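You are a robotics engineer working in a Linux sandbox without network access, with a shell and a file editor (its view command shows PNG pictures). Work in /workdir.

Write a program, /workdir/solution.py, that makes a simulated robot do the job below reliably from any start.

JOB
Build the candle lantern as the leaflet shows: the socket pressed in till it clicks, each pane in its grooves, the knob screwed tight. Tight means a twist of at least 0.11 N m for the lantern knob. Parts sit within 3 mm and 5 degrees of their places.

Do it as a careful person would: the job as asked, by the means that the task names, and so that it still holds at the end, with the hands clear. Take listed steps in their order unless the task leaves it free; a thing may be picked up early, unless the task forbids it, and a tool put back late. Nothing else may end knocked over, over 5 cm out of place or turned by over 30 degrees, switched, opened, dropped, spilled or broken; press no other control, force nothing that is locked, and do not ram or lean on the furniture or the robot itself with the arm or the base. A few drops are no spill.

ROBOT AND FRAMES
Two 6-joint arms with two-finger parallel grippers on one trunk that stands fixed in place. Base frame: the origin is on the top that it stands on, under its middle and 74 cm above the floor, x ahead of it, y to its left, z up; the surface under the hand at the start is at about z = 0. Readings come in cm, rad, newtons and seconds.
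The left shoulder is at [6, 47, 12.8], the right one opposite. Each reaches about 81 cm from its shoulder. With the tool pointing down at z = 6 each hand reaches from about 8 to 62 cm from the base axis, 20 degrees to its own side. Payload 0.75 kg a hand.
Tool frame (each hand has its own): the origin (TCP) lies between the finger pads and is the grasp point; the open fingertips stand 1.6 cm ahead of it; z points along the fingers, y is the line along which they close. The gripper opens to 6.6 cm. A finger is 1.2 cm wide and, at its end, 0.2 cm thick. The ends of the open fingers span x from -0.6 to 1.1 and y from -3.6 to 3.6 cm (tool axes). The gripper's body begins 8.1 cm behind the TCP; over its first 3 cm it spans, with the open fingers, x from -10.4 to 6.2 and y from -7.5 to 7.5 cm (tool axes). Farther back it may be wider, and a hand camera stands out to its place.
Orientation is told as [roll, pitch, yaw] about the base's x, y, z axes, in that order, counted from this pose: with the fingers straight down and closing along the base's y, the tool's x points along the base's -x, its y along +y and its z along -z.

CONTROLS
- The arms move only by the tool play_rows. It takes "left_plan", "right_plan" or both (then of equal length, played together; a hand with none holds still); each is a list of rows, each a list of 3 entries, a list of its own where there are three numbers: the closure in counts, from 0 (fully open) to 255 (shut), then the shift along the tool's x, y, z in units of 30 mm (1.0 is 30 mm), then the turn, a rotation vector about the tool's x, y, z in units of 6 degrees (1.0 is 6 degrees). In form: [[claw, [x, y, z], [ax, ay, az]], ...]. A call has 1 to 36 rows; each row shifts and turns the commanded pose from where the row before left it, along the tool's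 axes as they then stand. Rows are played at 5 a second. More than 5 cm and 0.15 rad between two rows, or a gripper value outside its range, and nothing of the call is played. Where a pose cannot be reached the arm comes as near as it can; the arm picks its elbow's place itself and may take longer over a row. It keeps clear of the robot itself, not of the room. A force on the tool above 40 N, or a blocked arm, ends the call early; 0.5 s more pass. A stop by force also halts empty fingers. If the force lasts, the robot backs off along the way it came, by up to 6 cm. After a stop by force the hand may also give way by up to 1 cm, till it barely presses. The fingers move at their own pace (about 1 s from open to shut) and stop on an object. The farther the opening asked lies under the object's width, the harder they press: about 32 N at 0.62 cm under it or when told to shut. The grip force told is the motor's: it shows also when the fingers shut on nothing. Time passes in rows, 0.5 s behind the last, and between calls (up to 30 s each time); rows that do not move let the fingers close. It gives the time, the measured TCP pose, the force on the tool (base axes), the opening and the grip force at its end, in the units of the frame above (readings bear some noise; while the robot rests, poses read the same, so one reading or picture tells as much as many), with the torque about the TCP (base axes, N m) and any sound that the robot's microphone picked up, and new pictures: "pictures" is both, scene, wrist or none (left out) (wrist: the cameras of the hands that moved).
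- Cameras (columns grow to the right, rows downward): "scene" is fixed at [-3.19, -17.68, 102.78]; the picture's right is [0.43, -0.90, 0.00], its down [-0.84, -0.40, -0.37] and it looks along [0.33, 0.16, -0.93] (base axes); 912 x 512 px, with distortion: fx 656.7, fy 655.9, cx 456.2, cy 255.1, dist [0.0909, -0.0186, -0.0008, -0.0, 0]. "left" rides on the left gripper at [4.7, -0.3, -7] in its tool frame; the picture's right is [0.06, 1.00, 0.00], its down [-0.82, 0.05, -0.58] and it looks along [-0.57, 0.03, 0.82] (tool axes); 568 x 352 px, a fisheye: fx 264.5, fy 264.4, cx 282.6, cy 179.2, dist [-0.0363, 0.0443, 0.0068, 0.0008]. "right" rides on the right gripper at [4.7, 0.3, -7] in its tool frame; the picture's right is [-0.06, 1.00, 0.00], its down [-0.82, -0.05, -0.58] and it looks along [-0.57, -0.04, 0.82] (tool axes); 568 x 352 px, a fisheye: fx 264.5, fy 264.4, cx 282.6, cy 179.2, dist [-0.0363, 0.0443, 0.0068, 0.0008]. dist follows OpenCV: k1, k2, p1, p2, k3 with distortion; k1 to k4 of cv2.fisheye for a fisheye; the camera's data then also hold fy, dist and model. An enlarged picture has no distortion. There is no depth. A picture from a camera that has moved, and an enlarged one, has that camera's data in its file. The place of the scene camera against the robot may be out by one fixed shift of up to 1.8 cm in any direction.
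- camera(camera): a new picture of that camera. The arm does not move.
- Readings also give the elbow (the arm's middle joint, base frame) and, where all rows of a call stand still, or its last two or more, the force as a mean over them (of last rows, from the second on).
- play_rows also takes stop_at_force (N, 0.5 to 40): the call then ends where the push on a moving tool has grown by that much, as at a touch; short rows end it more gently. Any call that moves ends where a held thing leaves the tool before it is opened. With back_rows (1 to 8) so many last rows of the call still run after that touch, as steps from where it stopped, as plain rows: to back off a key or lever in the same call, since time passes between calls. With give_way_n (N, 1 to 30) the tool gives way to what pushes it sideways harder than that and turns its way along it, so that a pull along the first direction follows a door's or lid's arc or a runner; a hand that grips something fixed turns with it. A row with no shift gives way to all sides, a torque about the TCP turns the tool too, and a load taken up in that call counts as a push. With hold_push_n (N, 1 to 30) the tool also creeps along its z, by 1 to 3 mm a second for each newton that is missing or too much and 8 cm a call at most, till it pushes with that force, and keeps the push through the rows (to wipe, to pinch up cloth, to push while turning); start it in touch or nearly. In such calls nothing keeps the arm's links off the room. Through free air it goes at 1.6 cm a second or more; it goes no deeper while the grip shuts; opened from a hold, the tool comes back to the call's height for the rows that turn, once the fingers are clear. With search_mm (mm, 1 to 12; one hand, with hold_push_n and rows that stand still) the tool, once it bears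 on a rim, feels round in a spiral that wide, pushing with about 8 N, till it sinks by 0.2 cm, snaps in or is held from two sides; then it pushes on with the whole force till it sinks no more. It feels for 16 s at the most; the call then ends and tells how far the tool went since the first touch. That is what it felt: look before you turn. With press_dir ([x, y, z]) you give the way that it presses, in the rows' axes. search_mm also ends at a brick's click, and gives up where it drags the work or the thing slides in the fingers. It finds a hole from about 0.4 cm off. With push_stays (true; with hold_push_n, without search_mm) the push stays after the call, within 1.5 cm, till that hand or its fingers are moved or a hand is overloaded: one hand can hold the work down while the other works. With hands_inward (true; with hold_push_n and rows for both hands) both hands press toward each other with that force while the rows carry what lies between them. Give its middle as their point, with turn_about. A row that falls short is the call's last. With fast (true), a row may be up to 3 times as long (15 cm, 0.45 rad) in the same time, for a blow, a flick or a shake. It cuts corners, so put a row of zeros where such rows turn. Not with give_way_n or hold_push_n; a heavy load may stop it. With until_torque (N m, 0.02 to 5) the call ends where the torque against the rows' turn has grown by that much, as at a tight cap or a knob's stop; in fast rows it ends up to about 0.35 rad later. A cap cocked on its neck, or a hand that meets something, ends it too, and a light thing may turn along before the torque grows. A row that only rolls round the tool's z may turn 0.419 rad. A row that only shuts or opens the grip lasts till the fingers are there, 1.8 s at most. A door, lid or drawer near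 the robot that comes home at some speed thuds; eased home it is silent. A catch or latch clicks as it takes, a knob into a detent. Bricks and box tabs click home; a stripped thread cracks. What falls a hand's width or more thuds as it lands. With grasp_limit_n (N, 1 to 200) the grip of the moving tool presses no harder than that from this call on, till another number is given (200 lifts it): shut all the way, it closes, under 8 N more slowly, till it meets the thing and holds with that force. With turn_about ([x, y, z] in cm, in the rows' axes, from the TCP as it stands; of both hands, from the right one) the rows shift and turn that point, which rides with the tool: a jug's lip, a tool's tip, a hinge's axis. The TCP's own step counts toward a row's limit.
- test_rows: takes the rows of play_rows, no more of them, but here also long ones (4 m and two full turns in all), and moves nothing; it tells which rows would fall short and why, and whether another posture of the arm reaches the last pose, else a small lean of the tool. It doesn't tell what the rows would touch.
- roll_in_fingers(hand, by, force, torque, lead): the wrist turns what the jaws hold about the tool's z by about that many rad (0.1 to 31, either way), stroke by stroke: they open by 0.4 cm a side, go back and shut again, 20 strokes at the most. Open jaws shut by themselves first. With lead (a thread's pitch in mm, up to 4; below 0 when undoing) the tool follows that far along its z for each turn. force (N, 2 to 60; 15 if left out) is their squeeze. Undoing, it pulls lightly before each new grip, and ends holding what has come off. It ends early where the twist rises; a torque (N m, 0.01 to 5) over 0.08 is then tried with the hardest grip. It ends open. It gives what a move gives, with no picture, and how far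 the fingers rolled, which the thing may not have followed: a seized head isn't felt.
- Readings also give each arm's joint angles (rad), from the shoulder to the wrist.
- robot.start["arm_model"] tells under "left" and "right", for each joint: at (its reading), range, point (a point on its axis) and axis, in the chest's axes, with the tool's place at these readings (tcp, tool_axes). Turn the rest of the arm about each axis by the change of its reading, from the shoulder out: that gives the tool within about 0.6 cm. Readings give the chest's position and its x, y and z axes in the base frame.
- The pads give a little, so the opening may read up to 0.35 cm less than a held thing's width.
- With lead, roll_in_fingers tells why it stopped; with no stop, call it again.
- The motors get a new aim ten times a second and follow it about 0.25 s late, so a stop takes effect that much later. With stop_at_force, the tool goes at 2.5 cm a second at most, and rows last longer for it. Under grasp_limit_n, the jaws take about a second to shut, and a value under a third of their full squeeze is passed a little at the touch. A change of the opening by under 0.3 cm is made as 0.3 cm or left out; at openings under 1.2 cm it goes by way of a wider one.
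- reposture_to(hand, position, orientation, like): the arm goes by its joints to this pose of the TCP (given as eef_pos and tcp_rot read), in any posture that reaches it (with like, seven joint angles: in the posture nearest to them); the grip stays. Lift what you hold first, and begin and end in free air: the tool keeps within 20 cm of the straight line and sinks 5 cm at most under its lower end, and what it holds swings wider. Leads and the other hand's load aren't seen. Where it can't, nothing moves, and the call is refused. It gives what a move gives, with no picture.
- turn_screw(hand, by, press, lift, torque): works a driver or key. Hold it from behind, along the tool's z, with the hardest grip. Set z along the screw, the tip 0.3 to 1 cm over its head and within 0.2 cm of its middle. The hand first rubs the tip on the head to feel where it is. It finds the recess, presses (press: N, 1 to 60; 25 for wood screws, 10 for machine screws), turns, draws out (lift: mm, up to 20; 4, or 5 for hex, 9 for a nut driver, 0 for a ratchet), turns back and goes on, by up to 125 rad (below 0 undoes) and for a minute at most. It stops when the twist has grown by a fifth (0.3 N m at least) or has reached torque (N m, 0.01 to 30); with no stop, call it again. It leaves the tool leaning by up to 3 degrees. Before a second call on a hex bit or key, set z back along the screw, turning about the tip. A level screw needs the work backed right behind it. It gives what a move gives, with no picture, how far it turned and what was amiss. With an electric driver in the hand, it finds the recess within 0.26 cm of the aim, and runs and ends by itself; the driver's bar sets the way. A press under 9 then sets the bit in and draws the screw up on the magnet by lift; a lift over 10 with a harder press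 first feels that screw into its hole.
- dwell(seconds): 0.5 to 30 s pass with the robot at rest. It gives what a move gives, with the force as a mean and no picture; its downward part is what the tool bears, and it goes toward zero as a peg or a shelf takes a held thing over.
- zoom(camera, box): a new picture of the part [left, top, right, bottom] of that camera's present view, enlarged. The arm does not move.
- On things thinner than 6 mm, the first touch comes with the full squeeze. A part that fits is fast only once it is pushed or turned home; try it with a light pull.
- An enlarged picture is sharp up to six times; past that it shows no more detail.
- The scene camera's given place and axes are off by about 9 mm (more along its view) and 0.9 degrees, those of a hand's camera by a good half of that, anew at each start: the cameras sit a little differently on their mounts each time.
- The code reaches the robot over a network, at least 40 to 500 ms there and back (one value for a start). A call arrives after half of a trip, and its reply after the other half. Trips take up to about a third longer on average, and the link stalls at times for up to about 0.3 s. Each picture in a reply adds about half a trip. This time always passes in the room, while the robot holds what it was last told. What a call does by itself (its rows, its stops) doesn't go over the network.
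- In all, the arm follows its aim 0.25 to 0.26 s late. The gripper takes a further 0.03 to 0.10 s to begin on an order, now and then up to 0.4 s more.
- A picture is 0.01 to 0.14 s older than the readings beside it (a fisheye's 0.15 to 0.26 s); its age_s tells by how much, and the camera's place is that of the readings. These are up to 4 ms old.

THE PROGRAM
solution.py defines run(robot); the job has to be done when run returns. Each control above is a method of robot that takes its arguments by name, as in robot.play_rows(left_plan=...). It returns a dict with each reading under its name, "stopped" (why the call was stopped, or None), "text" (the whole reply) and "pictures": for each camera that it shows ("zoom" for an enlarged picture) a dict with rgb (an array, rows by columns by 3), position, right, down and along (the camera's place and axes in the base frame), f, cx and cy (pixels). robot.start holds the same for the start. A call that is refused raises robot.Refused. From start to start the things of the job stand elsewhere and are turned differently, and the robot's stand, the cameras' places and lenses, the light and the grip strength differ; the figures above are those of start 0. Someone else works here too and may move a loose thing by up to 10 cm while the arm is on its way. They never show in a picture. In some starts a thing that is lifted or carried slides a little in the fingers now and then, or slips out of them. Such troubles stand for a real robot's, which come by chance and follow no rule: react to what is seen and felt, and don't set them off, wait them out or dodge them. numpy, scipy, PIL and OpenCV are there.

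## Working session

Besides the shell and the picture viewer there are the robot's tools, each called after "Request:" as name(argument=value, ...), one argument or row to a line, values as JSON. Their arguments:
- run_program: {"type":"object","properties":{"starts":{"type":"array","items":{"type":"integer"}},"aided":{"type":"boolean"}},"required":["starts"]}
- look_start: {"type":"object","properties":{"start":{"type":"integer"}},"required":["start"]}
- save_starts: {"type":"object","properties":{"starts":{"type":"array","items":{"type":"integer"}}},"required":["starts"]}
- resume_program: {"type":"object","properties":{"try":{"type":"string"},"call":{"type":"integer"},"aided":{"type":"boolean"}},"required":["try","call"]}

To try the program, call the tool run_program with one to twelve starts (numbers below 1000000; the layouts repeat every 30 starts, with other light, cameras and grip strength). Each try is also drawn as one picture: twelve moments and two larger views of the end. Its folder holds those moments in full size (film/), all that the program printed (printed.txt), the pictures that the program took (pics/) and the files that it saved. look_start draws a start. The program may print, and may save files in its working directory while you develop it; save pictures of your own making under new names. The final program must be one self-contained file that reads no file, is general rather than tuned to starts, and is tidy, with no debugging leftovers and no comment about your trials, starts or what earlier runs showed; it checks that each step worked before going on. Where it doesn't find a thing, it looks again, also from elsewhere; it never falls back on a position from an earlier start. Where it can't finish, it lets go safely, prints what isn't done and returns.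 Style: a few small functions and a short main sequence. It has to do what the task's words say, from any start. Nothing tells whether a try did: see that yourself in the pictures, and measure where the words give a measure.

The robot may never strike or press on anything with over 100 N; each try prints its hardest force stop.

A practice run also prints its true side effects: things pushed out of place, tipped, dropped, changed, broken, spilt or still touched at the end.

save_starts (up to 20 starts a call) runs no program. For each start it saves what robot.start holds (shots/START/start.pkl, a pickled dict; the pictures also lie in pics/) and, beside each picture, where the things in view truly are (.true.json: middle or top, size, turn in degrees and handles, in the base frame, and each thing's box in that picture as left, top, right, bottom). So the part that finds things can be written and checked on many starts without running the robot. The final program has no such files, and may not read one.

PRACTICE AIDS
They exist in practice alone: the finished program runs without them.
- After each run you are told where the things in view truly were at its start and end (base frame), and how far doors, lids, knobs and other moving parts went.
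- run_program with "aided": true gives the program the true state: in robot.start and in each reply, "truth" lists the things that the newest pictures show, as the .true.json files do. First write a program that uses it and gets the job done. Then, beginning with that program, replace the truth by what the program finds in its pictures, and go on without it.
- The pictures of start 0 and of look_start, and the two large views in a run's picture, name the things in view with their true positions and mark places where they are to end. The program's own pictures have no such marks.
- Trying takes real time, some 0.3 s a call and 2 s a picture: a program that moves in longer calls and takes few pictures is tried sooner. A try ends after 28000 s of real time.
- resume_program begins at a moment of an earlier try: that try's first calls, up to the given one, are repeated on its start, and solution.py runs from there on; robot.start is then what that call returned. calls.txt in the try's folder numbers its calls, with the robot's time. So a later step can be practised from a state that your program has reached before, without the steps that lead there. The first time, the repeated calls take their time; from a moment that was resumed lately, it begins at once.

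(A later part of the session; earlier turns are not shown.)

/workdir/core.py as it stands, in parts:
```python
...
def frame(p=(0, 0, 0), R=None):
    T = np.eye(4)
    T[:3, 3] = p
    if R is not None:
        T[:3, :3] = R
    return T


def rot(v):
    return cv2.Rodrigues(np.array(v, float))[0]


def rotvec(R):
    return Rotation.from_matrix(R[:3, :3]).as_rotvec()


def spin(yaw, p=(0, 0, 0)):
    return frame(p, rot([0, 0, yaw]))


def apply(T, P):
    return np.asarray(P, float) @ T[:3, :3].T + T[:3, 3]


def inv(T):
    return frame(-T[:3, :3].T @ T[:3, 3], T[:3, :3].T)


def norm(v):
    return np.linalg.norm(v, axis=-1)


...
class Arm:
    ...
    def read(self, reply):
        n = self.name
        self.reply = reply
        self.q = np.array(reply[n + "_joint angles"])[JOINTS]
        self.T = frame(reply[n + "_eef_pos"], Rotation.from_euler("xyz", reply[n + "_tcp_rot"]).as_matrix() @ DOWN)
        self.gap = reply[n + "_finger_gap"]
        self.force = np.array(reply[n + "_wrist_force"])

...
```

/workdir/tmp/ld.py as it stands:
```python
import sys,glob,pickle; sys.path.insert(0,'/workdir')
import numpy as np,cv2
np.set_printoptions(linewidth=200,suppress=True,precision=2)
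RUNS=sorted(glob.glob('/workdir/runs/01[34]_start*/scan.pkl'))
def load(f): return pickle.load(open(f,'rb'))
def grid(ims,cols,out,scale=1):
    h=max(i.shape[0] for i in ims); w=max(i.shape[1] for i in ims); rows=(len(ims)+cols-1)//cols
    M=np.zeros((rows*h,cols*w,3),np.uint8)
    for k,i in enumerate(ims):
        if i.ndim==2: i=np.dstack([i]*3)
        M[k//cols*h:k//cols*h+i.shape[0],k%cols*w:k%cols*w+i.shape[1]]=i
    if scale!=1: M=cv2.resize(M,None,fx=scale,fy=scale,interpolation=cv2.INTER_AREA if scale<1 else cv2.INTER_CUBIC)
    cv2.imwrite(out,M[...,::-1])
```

View /workdir/tmp/a.png

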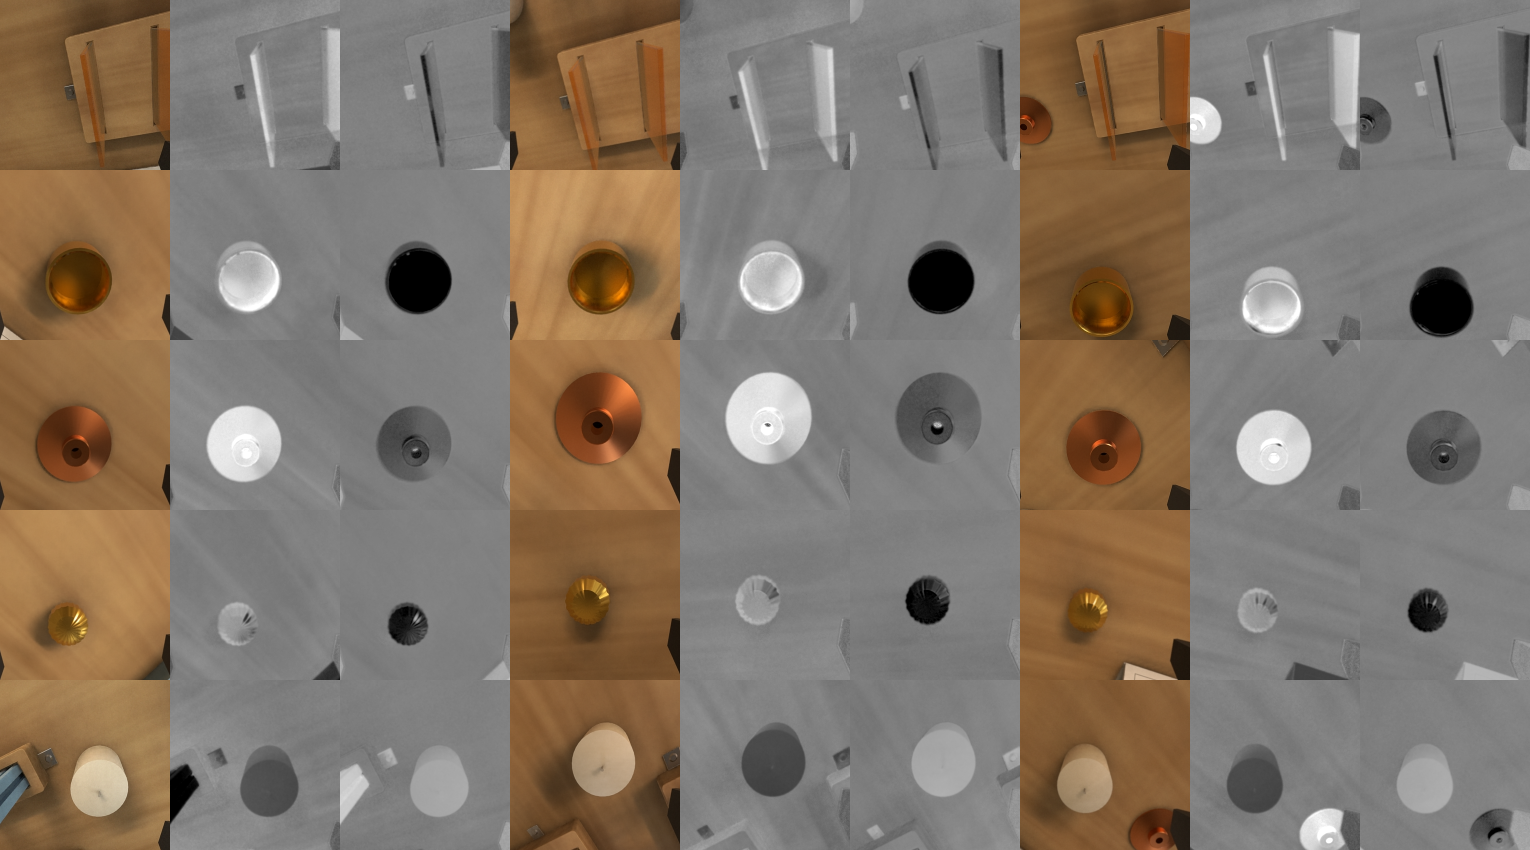

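```bash
cd /workdir
cat > vis.py <<'E'
from core import *


def block(hx, hy, z0, z1, x=0.0, y=0.0):
    return np.array([[x + a * hx, y + b * hy, z] for a in (-1, 1) for b in (-1, 1) for z in (z0, z1)])


def turned(*profile):
    a = np.arange(48) * np.pi / 24
    return np.vstack([np.c_[r * np.cos(a), r * np.sin(a), np.full(48, z)] for r, z in profile])


def fingers(gap):
    half = np.array([[x * w, gap / 2 + y * t, z] for w, t, z in FINGER for x in (-1, 1) for y in (0, 1)])
    return [half, half * [1, -1, 1]]


FINGER = [(0.6, 0.2, 1.6), (2.8, 2.6, -3.9), (2.8, 3.5, -6.0)]


class View:
    def __init__(self, picture, camera, hidden=()):
        self.picture, self.camera, self.hidden = picture, camera, list(hidden)
        self.log = np.log(picture["rgb"].astype(np.float32) + 6)
        self.size = np.array(self.log.shape[1::-1])

    def pixels(self, P):
        x, y, z = apply(inv(self.camera), P).T
        p = self.picture
        if p.get("model") == "fisheye":
            r = np.hypot(x, y) + 1e-9
            angle = np.minimum(np.arctan2(r, z), 1.5)
            scale = angle * np.polyval(np.r_[p["dist"][::-1], 1], angle ** 2) / r
        else:
            scale = 1 / np.maximum(z, 0.5)
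        return np.c_[p["f"] * x * scale + p["cx"], p.get("fy", p["f"]) * y * scale + p["cy"]]

    def contour(self, piece, spacing=4):
        hull = cv2.convexHull(self.pixels(piece).astype(np.float32), returnPoints=False).ravel()
        ring = piece[np.r_[hull, hull[0]]]
        along = np.r_[0, np.cumsum(np.minimum(norm(np.diff(self.pixels(ring), axis=0)), 600))]
        s = np.linspace(0, along[-1], max(24, int(along[-1] / spacing)), endpoint=False) + 0.5
        P, ahead = (np.column_stack([np.interp(s + d, along, c) for c in ring.T]) for d in (0, 0.01))
        u = self.pixels(P)
        tangent = self.pixels(ahead) - u
        return P, u, np.c_[tangent[:, 1], -tangent[:, 0]] / (norm(tangent)[:, None] + 1e-12)

    def mask(self, pieces, grow=0):
        mask = np.zeros(self.size[::-1], np.uint8)
        for piece in pieces:
            cv2.fillPoly(mask, [np.round(self.contour(piece)[1] * 8).astype(np.int32)], 1, shift=3)
        return cv2.dilate(mask, np.ones((2 * grow + 1,) * 2, np.uint8))

    def outline(self, pieces, blocked):
        P, u, n = (np.vstack(c) for c in zip(*[self.contour(piece) for piece in pieces]))
        edge = sample(self.mask(pieces), u + 2.5 * n, 0) == 0
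        keep = edge & (sample(blocked, u, 1) == 0)
        return P[keep], u[keep], n[keep], keep.sum() / max(edge.sum(), 1)


def sample(image, u, outside=0.0):
    grid = np.ascontiguousarray(u, np.float32).reshape(len(u), -1, 2)
    values = cv2.remap(image, grid, None, cv2.INTER_LINEAR, borderValue=[outside] * 4)
    return values.reshape(u.shape[:-1] + image.shape[2:])


def moved(T, step):
    return frame(T[:3, 3] + step[:3], rot(step[3:]) @ T[:3, :3])


def fit(view, pieces, tone, T, spread, reach=0, hidden=(), turns=(0,)):
    F = cv2.GaussianBlur(view.log @ np.float32(tone), (0, 0), 1.0)
    blocked = view.mask(view.hidden + list(hidden), 4)
    blocked[:3] = blocked[-3:] = blocked[:, :3] = blocked[:, -3:] = 1
    placed = lambda T: [apply(T, piece) for piece in pieces]
    if reach:
        T = coarse(view, F, blocked, placed, T, reach, turns)
    start, weight = T, 1 / np.array(spread) ** 2
    for span in (8, 5, 3, 3):
        P, u, n, seen = view.outline(placed(T), blocked)
        if len(P) < 10:
            return T, 0.0, 0.0
        s = np.arange(-span - 2, span + 3)
        profile = sample(F, u[:, None] + s[:, None] * n[:, None])
        fall = (profile[:, :-2] - profile[:, 2:]) / 2
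        i, k = (fall * np.exp(-(s[1:-1] / span) ** 2 / 2))[:, 1:-1].argmax(1) + 1, np.arange(len(P))
        a, b, c = fall[k, i - 1], fall[k, i], fall[k, i + 1]
        edge = u + (s[i + 1] + np.clip((a - c) / np.minimum(a - 2 * b + c, -1e-6) / 2, -1, 1))[:, None] * n
        strong = (b > 0.03) & (b >= a) & (b >= c)
        local = apply(inv(T), P)
        miss = lambda T: ((view.pixels(apply(T, local)) - edge) * n).sum(1)
        for _ in range(4):
            r = miss(T)
            J = np.array([(miss(moved(T, e * 1e-4)) - r) / 1e-4 for e in np.eye(6)]).T
            w = strong / (1 + (r / span * 4) ** 2) / (span / 3) ** 2
            off = np.r_[T[:3, 3] - start[:3, 3], rotvec(T @ inv(start))]
            T = moved(T, -np.linalg.solve(J.T @ (J * w[:, None]) + np.diag(weight), J.T @ (w * r) + weight * off))
    view.last = (edge, strong, miss(T), b)
    return T, np.mean(strong & (abs(miss(T)) < 1.2)), seen


def coarse(view, F, blocked, placed, T, reach, turns):
    depth = norm(T[:3, 3] - view.camera[:3, 3])
    radius = reach * view.picture["f"] / depth
    step = max(radius / 12, 1.0)
    slope = np.dstack(np.gradient(cv2.GaussianBlur(F, (0, 0), step / 1.5))[::-1]) * (1 - blocked[..., None]) * (1 + step)
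    shifts = np.mgrid[-radius:radius + 0.1:step, -radius:radius + 0.1:step].reshape(2, -1).T
    best = (0, T)
    for turn in turns:
        G = T @ spin(turn)
        P, u, n, _ = view.outline(placed(G), blocked * 0)
        if len(P) < 10:
            continue
        thin = len(P) // 80 + 1
        votes = np.clip(-(sample(slope, u[::thin, None] + shifts) * n[::thin, None]).sum(2), -0.1, 0.2).mean(0)
        if votes.max() > best[0]:
            J = (view.pixels(P.mean(0) + np.eye(3)[:2] * 0.1) - view.pixels(P.mean(0)[None])).T / 0.1
            best = (votes.max(), frame(np.r_[np.linalg.solve(J, shifts[votes.argmax()]), 0]) @ G)
    return best[1]
E
cat > tmp/f2.py <<'E'
from ld import *
from vis import *
def camT(pic):
    U,_,V=np.linalg.svd(np.c_[pic['right'],pic['down'],pic['along']]); return frame(pic['position'],U@V)
if __name__=='__main__':
  ims=[]
  for f in RUNS[1:]:
    out,T=load(f)
    for n,tag,q,P,pic in out:
        if tag in('open','half'):
            E=inv(P)@camT(pic); v=View(pic,E); gap={'open':6.6,'half':3.3}[tag]
            hid=[block(9,9,-6,-1.2)] if 0 else []
            G,ql,seen=fit(v,fingers(gap),(0,-1,0),np.eye(4),[.5,.5,.5,.01,.01,.01],reach=1)
            print(f[-16:-9],n,tag,'E',E[:3,3],np.degrees(rotvec(E)),'fit',G[:3,3],np.degrees(rotvec(G)),'q %.2f'%ql)
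            if len(ims)<4:
                im=(255*(pic['rgb']/255.)**.5).astype(np.uint8)
                for p in fingers(gap):
                    for u in v.contour(apply(G,p))[1]: cv2.circle(im,tuple(u.astype(int)),1,(255,0,0),-1)
                ims.append(im[220:])
  grid(ims,2,'/workdir/tmp/a.png',1.3)
E
cd tmp && python f2.py
```

```text
start35 right open E [ 4.65  0.26 -6.99] [-26.78 -28.55  90.17] fit [ 0.42  0.5  -0.1 ] [0.21 0.21 0.11] q 0.09
start35 right half E [ 4.67  0.26 -6.99] [-26.81 -28.6   90.16] fit [0.23 0.64 0.06] [ 0.29  0.49 -0.13] q 0.09
start35 left open E [ 4.65 -0.4  -6.94] [-28.2  -26.47  83.6 ] fit [ 0.    0.51 -0.14] [ 0.07 -0.02  0.25] q 0.10
start35 left half E [ 4.68 -0.4  -6.97] [-28.11 -26.45  83.6 ] fit [-0.12 -0.35  0.25] [-0.27  0.18  0.15] q 0.08
start37 right open E [ 4.76  0.19 -7.01] [-26.83 -28.59  90.26] fit [ 1.11 -1.01 -0.1 ] [-0.39 -0.34 -0.14] q 0.10
start37 right half E [ 4.73  0.21 -7.01] [-26.79 -28.63  90.24] fit [ 1.03 -0.69 -0.07] [-0.11 -0.02  0.42] q 0.10
start37 left open E [ 4.86 -0.32 -6.97] [-28.2  -26.49  83.7 ] fit [ 0.04  0.43 -0.01] [ 0.05  0.31 -0.08] q 0.12
start37 left half E [ 4.85 -0.33 -6.98] [-28.06 -26.41  83.74] fit [ 0.28  0.17 -0.16] [-0.16  0.39  0.17] q 0.11
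start50 right open E [ 4.64  0.29 -7.  ] [-26.92 -28.55  90.18] fit [ 0.16 -0.18 -0.29] [0.39 0.43 0.08] q 0.15
start50 right half E [ 4.64  0.28 -7.02] [-26.98 -28.51  90.2 ] fit [ 0.12 -0.03  0.  ] [-0.03  0.34 -0.02] q 0.10
start50 left open E [ 4.6  -0.39 -6.98] [-28.   -26.43  83.56] fit [ 0.7  -0.13  0.25] [-0.07 -0.3   0.  ] q 0.07
start50 left half E [ 4.61 -0.38 -6.98] [-27.98 -26.48  83.54] fit [ 0.9  -0.15  0.21] [-0.47 -0.2   0.16] q 0.08
start51 right open E [ 4.68  0.19 -7.02] [-26.77 -28.46  90.18] fit [-0.08 -0.2  -0.19] [0.05 0.1  0.16] q 0.11
start51 right half E [ 4.66  0.22 -6.97] [-26.77 -28.51  90.22] fit [-0.49  0.08 -0.36] [ 0.16 -0.12 -0.15] q 0.07
start51 left open E [ 4.76 -0.44 -6.96] [-28.13 -26.47  83.61] fit [-0.68  0.01 -0.22] [-0.2   0.25  0.02] q 0.10
start51 left half E [ 4.76 -0.44 -6.97] [-28.1  -26.48  83.64] fit [-0.73 -0.08 -0.09] [-0.44  0.22  0.14] q 0.09
start52 right open E [ 4.6   0.27 -6.99] [-26.86 -28.49  90.24] fit [0.94 0.04 0.24] [ 0.27 -0.5  -0.35] q 0.07
start52 right half E [ 4.6   0.28 -6.99] [-26.8  -28.58  90.27] fit [-0.48  0.36 -0.19] [ 0.31  0.19 -0.21] q 0.08
start52 left open E [ 4.6  -0.44 -6.96] [-28.01 -26.45  83.7 ] fit [ 0.21 -0.3  -0.05] [ 0.36  0.05 -0.14] q 0.11
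start52 left half E [ 4.62 -0.44 -6.95] [-28.09 -26.43  83.72] fit [-0.37 -0.14  0.02] [-0.05 -0.29  0.12] q 0.11
start54 right open E [ 4.65  0.3  -7.02] [-26.77 -28.52  90.12] fit [ 0.74  0.4  -0.05] [ 0.1   0.09 -0.57] q 0.08
start54 right half E [ 4.65  0.31 -7.01] [-26.78 -28.56  90.16] fit [0.96 0.44 0.1 ] [-0.17 -0.    0.07] q 0.09
start54 left open E [ 4.61 -0.38 -6.98] [-28.16 -26.4   83.55] fit [-0.08 -0.07 -0.03] [ 0.21 -0.15  0.19] q 0.07
start54 left half E [ 4.6  -0.37 -6.99] [-28.08 -26.38  83.54] fit [-0.24 -0.2   0.01] [ 0.67 -0.19 -0.35] q 0.08
start55 right open E [ 4.66  0.34 -7.  ] [-26.84 -28.43  90.17] fit [-0.65  0.1   0.06] [ 0.46  0.48 -0.06] q 0.22
start55 right half E [ 4.67  0.34 -7.  ] [-26.84 -28.46  90.17] fit [-0.47 -0.01 -0.21] [-0.07  0.28  0.24] q 0.08
start55 left open E [ 4.58 -0.28 -6.97] [-28.05 -26.45  83.54] fit [-0.31  0.32 -0.28] [ 0.22  0.04 -0.46] q 0.10
start55 left half E [ 4.59 -0.27 -6.96] [-28.13 -26.45  83.59] fit [-0.33  0.43 -0.24] [-0.8   0.14  0.5 ] q 0.11
```

View /workdir/tmp/a.png

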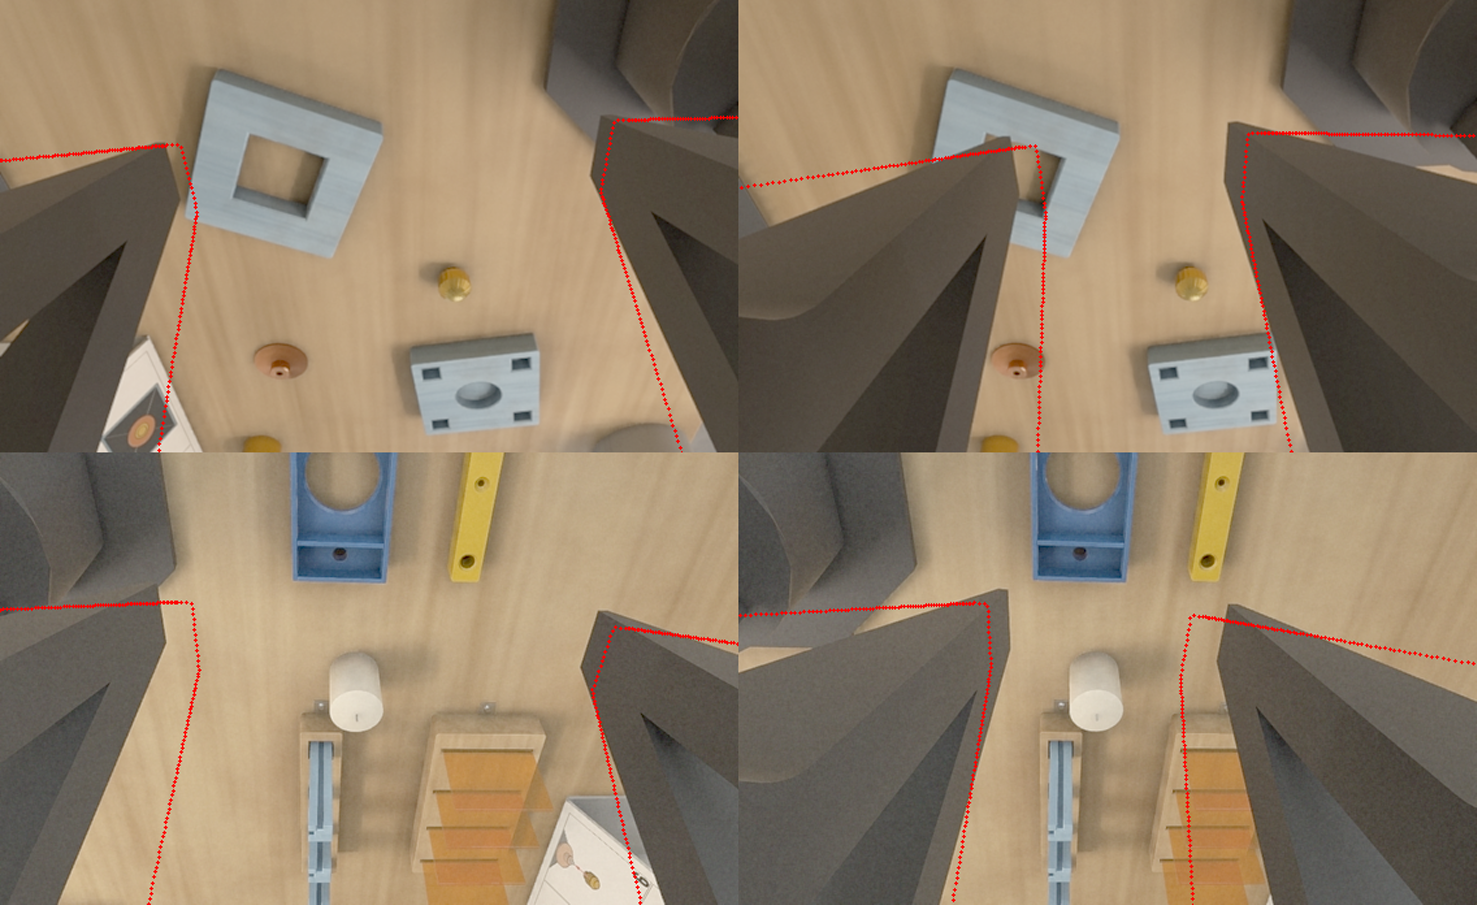

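```bash
cd /workdir && cat > tmp/f3.py <<'E'
from ld import *
from vis import *
from f2 import camT
def line(F,a,b):
    a,b=np.array(a,float),np.array(b,float)
    for rng in (14,4):
        s=np.linspace(0.15,0.85,30); t=(b-a)/norm(b-a); n=np.array([t[1],-t[0]]); u=a+s[:,None]*(b-a); k=np.arange(-rng,rng+1)
        pr=sample(F,u[:,None]+k[:,None]*n); d=np.gradient(pr,axis=1); d*=np.sign((pr[:,-1]-pr[:,0]).mean()); i=np.clip(d.argmax(1),1,2*rng-1); j=np.arange(30)
        A,B,C=d[j,i-1],d[j,i],d[j,i+1]; off=k[i]+np.clip(.5*(A-C)/np.minimum(A-2*B+C,-1e-6),-1,1); p=(u+off[:,None]*n).astype(np.float32)
        vx,vy,x0,y0=cv2.fitLine(p,cv2.DIST_WELSCH,0.5,0.01,0.01).ravel(); v=np.array([vx,vy]); o=np.array([x0,y0])
        a,b=o+v*((a-o)@v),o+v*((b-o)@v)
    return np.cross([*a,1],[*b,1]),a,b
def X(l,m): p=np.cross(l,m); return p[:2]/p[2]
G={('left','open'):[[(50,345),(121,322),(127,366),(95,445)],[(520,360),(460,342),(447,385),(472,455)]],
   ('left','half'):[[(110,354),(207,326),(208,372),(188,455)],[(480,380),(376,337),(368,381),(385,455)]],
   ('right','open'):[[(50,357),(127,331),(138,374),(105,455)],[(530,325),(463,309),(455,353),(480,425)]],
   ('right','half'):[[(110,365),(209,326),(215,370),(198,455)],[(480,345),(378,314),(374,360),(392,435)]]}
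D=[]
for f in RUNS[1:]:
    out,T=load(f)
    for n,tag,q,P,pic in out:
        if tag in('open','half'):
            F=cv2.GaussianBlur(pic['rgb'][...,0].astype(np.float32),(0,0),1); E=inv(P)@camT(pic); row=[]
            for g in G[n,tag]:
                l=[line(F,g[i],g[i+1]) for i in range(3)]
                row+=[X(l[0][0],l[1][0]),X(l[1][0],l[2][0]),l[0][1],l[2][2]]
            row=np.array(row); D.append((f,n,tag,E,pic,row))
for key in G:
    print(key)
    for f,n,tag,E,pic,row in D:
        if (n,tag)==key: print(f[-11:-9],row[[0,1,4,5]].ravel().round(1),E[:3,3],pic['f'])
pickle.dump([(f,n,tag,E,{k:v for k,v in pic.items() if k!='rgb'},row) for f,n,tag,E,pic,row in D],open('tips.pkl','wb'))
E
cd tmp && python f3.py
```

```text
('left', 'open')
35 [120.4 319.9 127.6 365.9 460.3 339.  445.8 384.8] [ 4.65 -0.4  -6.94] 456.2
37 [ 93.6 331.9 131.6 347.2 465.1 342.8 450.6 386.2] [ 4.86 -0.32 -6.97] 456.2
50 [125.  328.3 130.9 373.8 446.5 350.6 402.4 293.5] [ 4.6  -0.39 -6.98] 456.2
51 [177.1 276.6 115.3 340.1 474.4 335.7 467.3 355.1] [ 4.76 -0.44 -6.96] 456.2
52 [126.3 309.1 149.6 641.9 438.7 326.9 477.1 430.2] [ 4.6  -0.44 -6.96] 456.2
54 [196.2 269.  106.  382.6 549.6 379.3 439.8 361.8] [ 4.61 -0.38 -6.98] 456.2
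55 [ 2364.9 -1221.7   152.7   331.1   443.2   350.    427.    402.4] [ 4.58 -0.28 -6.97] 456.2
('left', 'half')
35 [206.8 322.  208.9 370.4 376.8 333.4 367.3 380.1] [ 4.68 -0.4  -6.97] 456.2
37 [222.9 324.8 223.7 371.1 378.2 333.9 371.4 363.6] [ 4.85 -0.33 -6.98] 456.2
50 [203.8 332.4 206.  376.9 369.8 346.6 454.2 518. ] [ 4.61 -0.38 -6.98] 456.2
51 [ 212.9  331.2  213.6  416.1  354.2  343.4 1615.4 2500.3] [ 4.76 -0.44 -6.97] 456.2
52 [194.4 326.6 206.4 374.1 334.2 311.9 226.4 209.6] [ 4.62 -0.44 -6.95] 456.2
54 [207.1 329.3 212.6 385.  336.  325.6 378.2 370.8] [ 4.6  -0.37 -6.99] 456.2
55 [193.9 303.9 211.  389.4 371.  345.1 362.9 385.2] [ 4.59 -0.27 -6.96] 456.2
('right', 'open')
35 [123.3 328.  140.7 365.7 461.8 306.1 453.2 354.7] [ 4.65  0.26 -6.99] 456.2
37 [132.  315.4 136.8 339.  448.4 310.3 444.4 329. ] [ 4.76  0.19 -7.01] 456.2
50 [115.  332.  127.3 375.5 482.  311.2 450.2 336. ] [ 4.64  0.29 -7.  ] 456.2
51 [ 143.   339.9   95.2  516.5  466.8  334.1  681.  -554.5] [ 4.68  0.19 -7.02] 456.2
52 [123.3 340.9 138.9 395.6 445.  325.  404.6 299.7] [ 4.6   0.27 -6.99] 456.2
54 [136.  300.1 143.  397.3 481.4 309.3 462.2 321.1] [ 4.65  0.3  -7.02] 456.2
55 [131.3 332.4 132.4 419.6 486.5 319.2 463.4 329.9] [ 4.66  0.34 -7.  ] 456.2
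('right', 'half')
35 [208.3 321.7 215.8 368.8 376.1 311.  372.7 359. ] [ 4.67  0.26 -6.99] 456.2
37 [206.8 313.  227.7 386.8 379.3 294.8 365.2 372.9] [ 4.73  0.21 -7.01] 456.2
50 [194.2 327.6 201.8 372.2 377.8 326.2 330.9 255.5] [ 4.64  0.28 -7.02] 456.2
51 [194.9 324.5 212.4 351.9 366.8 332.4 377.2 343.2] [ 4.66  0.22 -6.97] 456.2
52 [202.  336.1 209.7 380.1 461.  341.9 305.5 325.2] [ 4.6   0.28 -6.99] 456.2
54 [197.4 327.3 226.6 389.6 416.7 309.8 376.2 334.6] [ 4.65  0.31 -7.01] 456.2
55 [192.4 323.4 214.7 340.7 351.4 312.5 149.  111.1] [ 4.67  0.34 -7.  ] 456.2
```

```bash
cd /workdir/tmp && python - <<'E'
s=open('f3.py').read()
s=s.replace("""                l=[line""","""                g=np.array(g,float); Fl=cv2.GaussianBlur(np.log(F+6),(0,0),1.5); gy,gx=np.gradient(Fl); GG=np.dstack([gx,gy]); sh=np.mgrid[-35:36,-35:36].reshape(2,-1).T; sc=0
                for i in range(3):
                    t=(g[i+1]-g[i])/norm(g[i+1]-g[i]); nn=np.array([t[1],-t[0]])*(1 if g[0,0]<280 else -1); u=g[i]+np.linspace(.1,.9,20)[:,None]*(g[i+1]-g[i])
                    sc=sc+np.minimum(sample(GG,u[:,None]+sh)@nn,0.1).mean(0)
                g=g+sh[sc.argmax()]
                l=[line""").replace("(14,4)","(5,3)")
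open('f3.py','w').write(s)
E
python f3.py
cat > f4.py <<'E'
from ld import *
from vis import *
from scipy.optimize import least_squares
D=pickle.load(open('tips.pkl','rb')); keys=sorted({(f,n) for f,n,*_ in D})
def res(p,show=False):
    xa,xb,yo,z,s1,s2,ys=p[:7]; r=[]
    for f,n,tag,E,pic,row in D:
        k=keys.index((f,n)); d=p[7+6*k:13+6*k]; C=moved(E,d); gap={'open':6.6,'half':3.3}[tag]
        def px(P):
            x=apply(inv(C),np.array(P)); return x[:2]/x[2]*pic['f']+[pic['cx'],pic['cy']]
        for sg,w in((-1,row[:4]),(1,row[4:])):
            y=sg*(gap/2*ys+yo); A=px([xa,y,z]); B=px([xb,y,z]); B2=px([xb-s1,y+sg*s2,z-1]); t=(B2-B)/norm(B2-B)
            r+=[(A-w[0])[0],*(B-w[1]),np.cross(np.r_[t,0],np.r_[w[3]-B,0])[2]]
    r=np.array(r)
    if show: print('median res',np.median(abs(r)))
    return np.r_[r,(p[7:].reshape(-1,6)/[.3,.3,.3,.006,.006,.006]).ravel()*.5,(z-1.6)*30,(ys-1)*3]
o=least_squares(res,np.r_[.6,-.6,.1,1.6,.4,0,1,np.zeros(6*len(keys))],loss='soft_l1',f_scale=.5); res(o.x,1)
print(o.x[:7].round(3))
for k,d in zip(keys,o.x[7:].reshape(-1,6)): print(k[0][-11:-9],k[1],d[:3],np.degrees(d[3:]))
E
python f4.py
```

```text
('left', 'open')
35 [120.4 319.8 127.6 366.  460.3 339.  445.8 384.7] [ 4.65 -0.4  -6.94] 456.2
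37 [140.1 319.7 146.1 366.  465.1 342.7 450.6 386.1] [ 4.86 -0.32 -6.97] 456.2
50 [125.1 330.9 131.1 373.4 436.  346.8 424.2 388.8] [ 4.6  -0.39 -6.98] 456.2
51 [140.4 356.8 146.5 397.9 435.7 371.6 424.6 410.7] [ 4.76 -0.44 -6.96] 456.2
52 [107.4 299.8 111.9 346.4 446.2 329.6 430.9 369.5] [ 4.6  -0.44 -6.96] 456.2
54 [156.8 287.5 157.  230.3 427.9 334.6 414.6 382. ] [ 4.61 -0.38 -6.98] 456.2
55 [151.5 345.1 154.7 372.2 443.2 350.1 431.1 389.4] [ 4.58 -0.28 -6.97] 456.2
('left', 'half')
35 [206.8 321.9 208.9 370.3 376.7 333.4 367.3 380. ] [ 4.68 -0.4  -6.97] 456.2
37 [222.9 324.7 223.7 371.1 385.1 336.9 375.6 381.4] [ 4.85 -0.33 -6.98] 456.2
50 [203.9 332.4 206.  377.2 359.4 341.9 351.9 385.1] [ 4.61 -0.38 -6.98] 456.2
51 [215.7 363.5 217.2 401.5 362.8 367.5 355.8 407.6] [ 4.76 -0.44 -6.97] 456.2
52 [242.3 328.  237.5 363.3 339.4 313.8 332.8 357.3] [ 4.62 -0.44 -6.95] 456.2
54 [171.  285.9 161.8 391.7 341.6 328.  333.8 376.7] [ 4.6  -0.37 -6.99] 456.2
55 [204.3 342.8 211.5 387.4 371.  345.1 362.9 385.4] [ 4.59 -0.27 -6.96] 456.2
('right', 'open')
35 [125.8 327.2 138.4 372.7 461.8 306.1 453.2 354.8] [ 4.65  0.26 -6.99] 456.2
37 [ 93.6 292.8 101.4 327.8 437.7 272.2 429.6 333.6] [ 4.76  0.19 -7.01] 456.2
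50 [114.9 332.  127.2 375.4 437.2 315.2 429.7 361.1] [ 4.64  0.29 -7.  ] 456.2
51 [125.  347.  136.4 387.  422.5 328.2 417.1 370.8] [ 4.68  0.19 -7.02] 456.2
52 [123.4 340.8 135.4 384.1 443.1 322.1 435.6 368.8] [ 4.6   0.27 -6.99] 456.2
54 [136.5 353.7 147.6 405.2 473.8 342.8 464.2 389.9] [ 4.65  0.3  -7.02] 456.2
55 [125.9 364.7 137.2 404.2 424.7 341.6 418.1 388.2] [ 4.66  0.34 -7.  ] 456.2
('right', 'half')
35 [208.4 321.8 215.7 369.1 376.1 311.  372.7 359.1] [ 4.67  0.26 -6.99] 456.2
37 [167.6 293.8 178.4 345.9 356.6 289.6 354.5 336. ] [ 4.73  0.21 -7.01] 456.2
50 [194.2 327.6 201.8 372.1 355.2 318.7 352.6 364.5] [ 4.64  0.28 -7.02] 456.2
51 [192.7 356.1 206.1 380.5 346.9 332.3 345.6 374.6] [ 4.66  0.22 -6.97] 456.2
52 [202.1 336.1 209.6 380.4 361.8 326.9 358.9 372.5] [ 4.6   0.28 -6.99] 456.2
54 [218.7 355.3 225.4 401.  387.6 346.6 383.1 393.2] [ 4.65  0.31 -7.01] 456.2
55 [199.3 359.9 206.7 400.6 347.9 355.7 346.5 392. ] [ 4.67  0.34 -7.  ] 456.2
median res 0.21164616319403606
[ 0.77 -0.26  0.    1.6   0.35  0.1   0.97]
35 left [-0.35 -0.02  0.51] [ 0.31 -0.1  -0.13]
35 right [-0.48 -0.26  0.3 ] [-0.07  0.02  0.22]
37 left [-0.32 -0.24  0.2 ] [ 1.02 -0.24 -0.18]
37 right [-1.63 -0.13  0.21] [-1.37  2.58 -3.63]
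50 left [ 0.16  0.08 -0.11] [-0.16  0.15 -0.03]
50 right [-0.18  0.08  0.08] [ 0.27 -0.22 -0.22]
51 left [ 0.73 -0.04 -0.25] [-0.04  0.04  0.31]
51 right [ 0.31  0.17 -0.44] [-0.41 -0.29  0.04]
52 left [-0.59  0.2   0.27] [-0.    0.14 -1.18]
52 right [ 0.04 -0.04  0.09] [ 0.15 -0.28 -0.04]
54 left [ 0.2   1.69 -0.55] [7.41 0.2  2.87]
54 right [ 0.05 -0.48  0.74] [ 0.17  0.17 -0.14]
55 left [ 0.5  -0.32 -0.6 ] [ 0.4  -0.04 -0.16]
55 right [ 0.63  0.09 -0.23] [-0.1  -0.15  0.33]
```

```bash
cd /workdir && python - <<'E'
s=open('vis.py').read()
a=s.index('def fingers'); b=s.index('class View')
s=s[:a]+'''def fingers(gap):
    half = np.array([[0.25 + x * w, gap / 2 + y, z] for w, inner, outer, z in FINGER for x in (-1, 1) for y in (inner, outer)])
    return [half, half * [1, -1, 1]]


FINGER = [(0.52, 0.0, 0.15, 1.6), (2.45, 0.55, 2.6, -3.9)]


'''+s[b:]
s=s.replace("for span in (8, 5, 3, 3):","for span in (14, 8, 5, 3, 3):")
open('vis.py','w').write(s)
E
cd tmp && cat > f5.py <<'E'
from ld import *
import vis
from vis import *
from f2 import camT
from scipy.optimize import least_squares
D=[]
for f in RUNS[1:]:
    out,T=load(f)
    for n,tag,q,P,pic in out:
        if tag in('open','half'): D.append([f,n,{'open':6.6,'half':3.3}[tag],View(pic,inv(P)@camT(pic)),np.eye(4)])
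keys=sorted({(d[0],d[1]) for d in D})
def setp(p): vis.FINGER[:]=[(p[0],0,p[1],1.6),(p[2],p[3],p[4],-3.9)]
def pts(gap,v,G):
    # outline samples with barycentric weights over vertices (linear in params)
    return v.outline([apply(G,x) for x in fingers(gap)],v.mask([],0))
p=np.array([.52,.15,2.45,.55,2.6]); Gs={k:None for k in keys}
for it in range(3):
    setp(p); obs=[]
    for d in sorted(D,key=lambda d:d[2]):
        f,n,gap,v,_=d; k=(f,n); G0=Gs[k]
        G,ql,seen=fit(v,fingers(gap),(0,-1,0),np.eye(4) if G0 is None else G0,[.5,.5,.5,.005,.005,.005],reach=1.2 if G0 is None else 0)
        Gs[k]=G; e,strong,miss,b=v.last; keep=strong&(b>.06)&(abs(miss)<5)&(abs(e[:,0]-284)<260)&(e[:,1]<520); obs.append((keys.index(k),gap,v,e[keep].astype(np.float32)))
        if it==2: print(f[-11:-9],n,gap,G[:3,3],np.degrees(rotvec(G)),'%.2f'%ql)
    G0=[Gs[k] for k in keys]
    def res(x):
        setp(x[:5]); r=[]
        for k,gap,v,e in obs:
            G=moved(G0[k],x[5+6*k:11+6*k]); best=np.full(len(e),-1e9); ds=[]
            for h in fingers(gap):
                u=v.pixels(apply(G,h)); u=u[cv2.convexHull(u.astype(np.float32),returnPoints=False).ravel()]; t=np.roll(u,-1,0)-u; nn=np.c_[t[:,1],-t[:,0]]/norm(t)[:,None]
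                ds.append((((e[:,None]-u)*nn).sum(2)).max(1))
            r.append(np.minimum(*ds))
        pr=np.array([np.r_[(moved(G0[k],x[5+6*k:11+6*k]))[:3,3]/.4,rotvec(moved(G0[k],x[5+6*k:11+6*k]))/.005] for k in range(len(keys))]).ravel()
        return np.r_[np.concatenate(r),pr]
    o=least_squares(res,np.r_[p,np.zeros(6*len(keys))],loss='soft_l1',f_scale=.5,max_nfev=8,diff_step=None,x_scale=np.r_[np.ones(5),np.tile([1,1,1,.05,.05,.05],len(keys))]); p=o.x[:5]; print(p.round(3),np.median(abs(o.fun)))
    for i,k in enumerate(keys): Gs[k]=moved(G0[i],o.x[5+6*i:11+6*i])
print('mean',np.mean([G[:3,3] for G in Gs.values()],0),np.std([G[:3,3] for G in Gs.values()],0))
setp(p); ims=[]
for f,n,gap,v,_ in D[4:8]:
    im=(255*(v.picture['rgb']/255.)**.5).astype(np.uint8)
    for h in fingers(gap):
        for u in v.contour(apply(Gs[f,n],h),10)[1]: cv2.circle(im,tuple(u.round().astype(int)),1,(255,0,0),-1)
    ims.append(im[220:])
grid(ims,2,'/workdir/tmp/a.png',1.2)
E
python f5.py
```

```text
[0.46 0.32 2.3  0.53 1.75] 0.2158292865234337
[0.47 0.29 2.1  0.5  2.12] 0.22298455343777412
35 right 3.3 [ 0.29  0.26 -0.13] [ 0.04  2.97 -0.39] 0.92
35 left 3.3 [ 0.17  0.06 -0.32] [-0.28  2.94  0.37] 0.96
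37 right 3.3 [ 1.21 -0.29 -0.83] [0.09 2.54 0.31] 0.55
37 left 3.3 [ 0.14  0.37 -0.01] [-0.79  3.22  0.65] 0.93
50 right 3.3 [ 0.   -0.07  0.08] [-0.16  3.25  0.14] 0.93
50 left 3.3 [-0.4  -0.09  0.32] [0.25 2.48 0.3 ] 0.95
51 right 3.3 [-0.52 -0.22  0.69] [ 0.31  2.86 -0.38] 0.85
51 left 3.3 [-0.99  0.08  0.52] [-0.24  1.85 -0.25] 0.96
52 right 3.3 [-0.23  0.05  0.16] [-0.03  3.31 -0.06] 0.93
52 left 3.3 [ 0.06 -0.59  0.69] [-0.23  2.86  0.74] 0.59
54 right 3.3 [-0.28  0.48 -0.59] [-0.46  2.07 -0.13] 0.96
54 left 3.3 [ 0.24 -0.64 -0.52] [-0.24  3.05  0.54] 0.73
55 right 3.3 [-0.86 -0.08  0.46] [ 0.33  2.36 -0.4 ] 0.96
55 left 3.3 [-0.74  0.4   0.85] [-0.24  2.96  0.78] 0.86
35 right 6.6 [ 0.27  0.25 -0.09] [-0.1   2.77 -0.51] 0.82
35 left 6.6 [ 0.14  0.07 -0.3 ] [-0.23  2.85  0.28] 0.75
37 right 6.6 [ 1.22 -0.27 -0.86] [0.14 3.03 0.86] 0.72
37 left 6.6 [0.13 0.4  0.01] [-0.55  3.36  0.64] 0.93
50 right 6.6 [-0.01 -0.07  0.14] [-0.26  3.3   0.17] 0.88
50 left 6.6 [-0.41 -0.09  0.32] [0.24 2.54 0.16] 0.74
51 right 6.6 [-0.51 -0.25  0.68] [ 0.11  3.06 -0.43] 0.88
51 left 6.6 [-0.98  0.08  0.5 ] [ 0.01  2.37 -0.27] 0.96
52 right 6.6 [-0.24  0.06  0.16] [-0.07  3.32  0.11] 0.74
52 left 6.6 [ 0.04 -0.6   0.71] [-0.08  3.17  0.57] 0.70
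54 right 6.6 [-0.29  0.47 -0.56] [-0.5   2.45 -0.19] 0.83
54 left 6.6 [ 0.23 -0.64 -0.51] [-0.2   3.25  0.53] 0.78
55 right 6.6 [-0.86 -0.08  0.47] [ 0.14  2.85 -0.34] 0.90
55 left 6.6 [-0.74  0.39  0.84] [-0.11  3.28  0.41] 0.79
[0.49 0.22 2.02 0.49 2.38] 0.17071747009568128
mean [-0.15 -0.02  0.13] [0.55 0.33 0.51]
```

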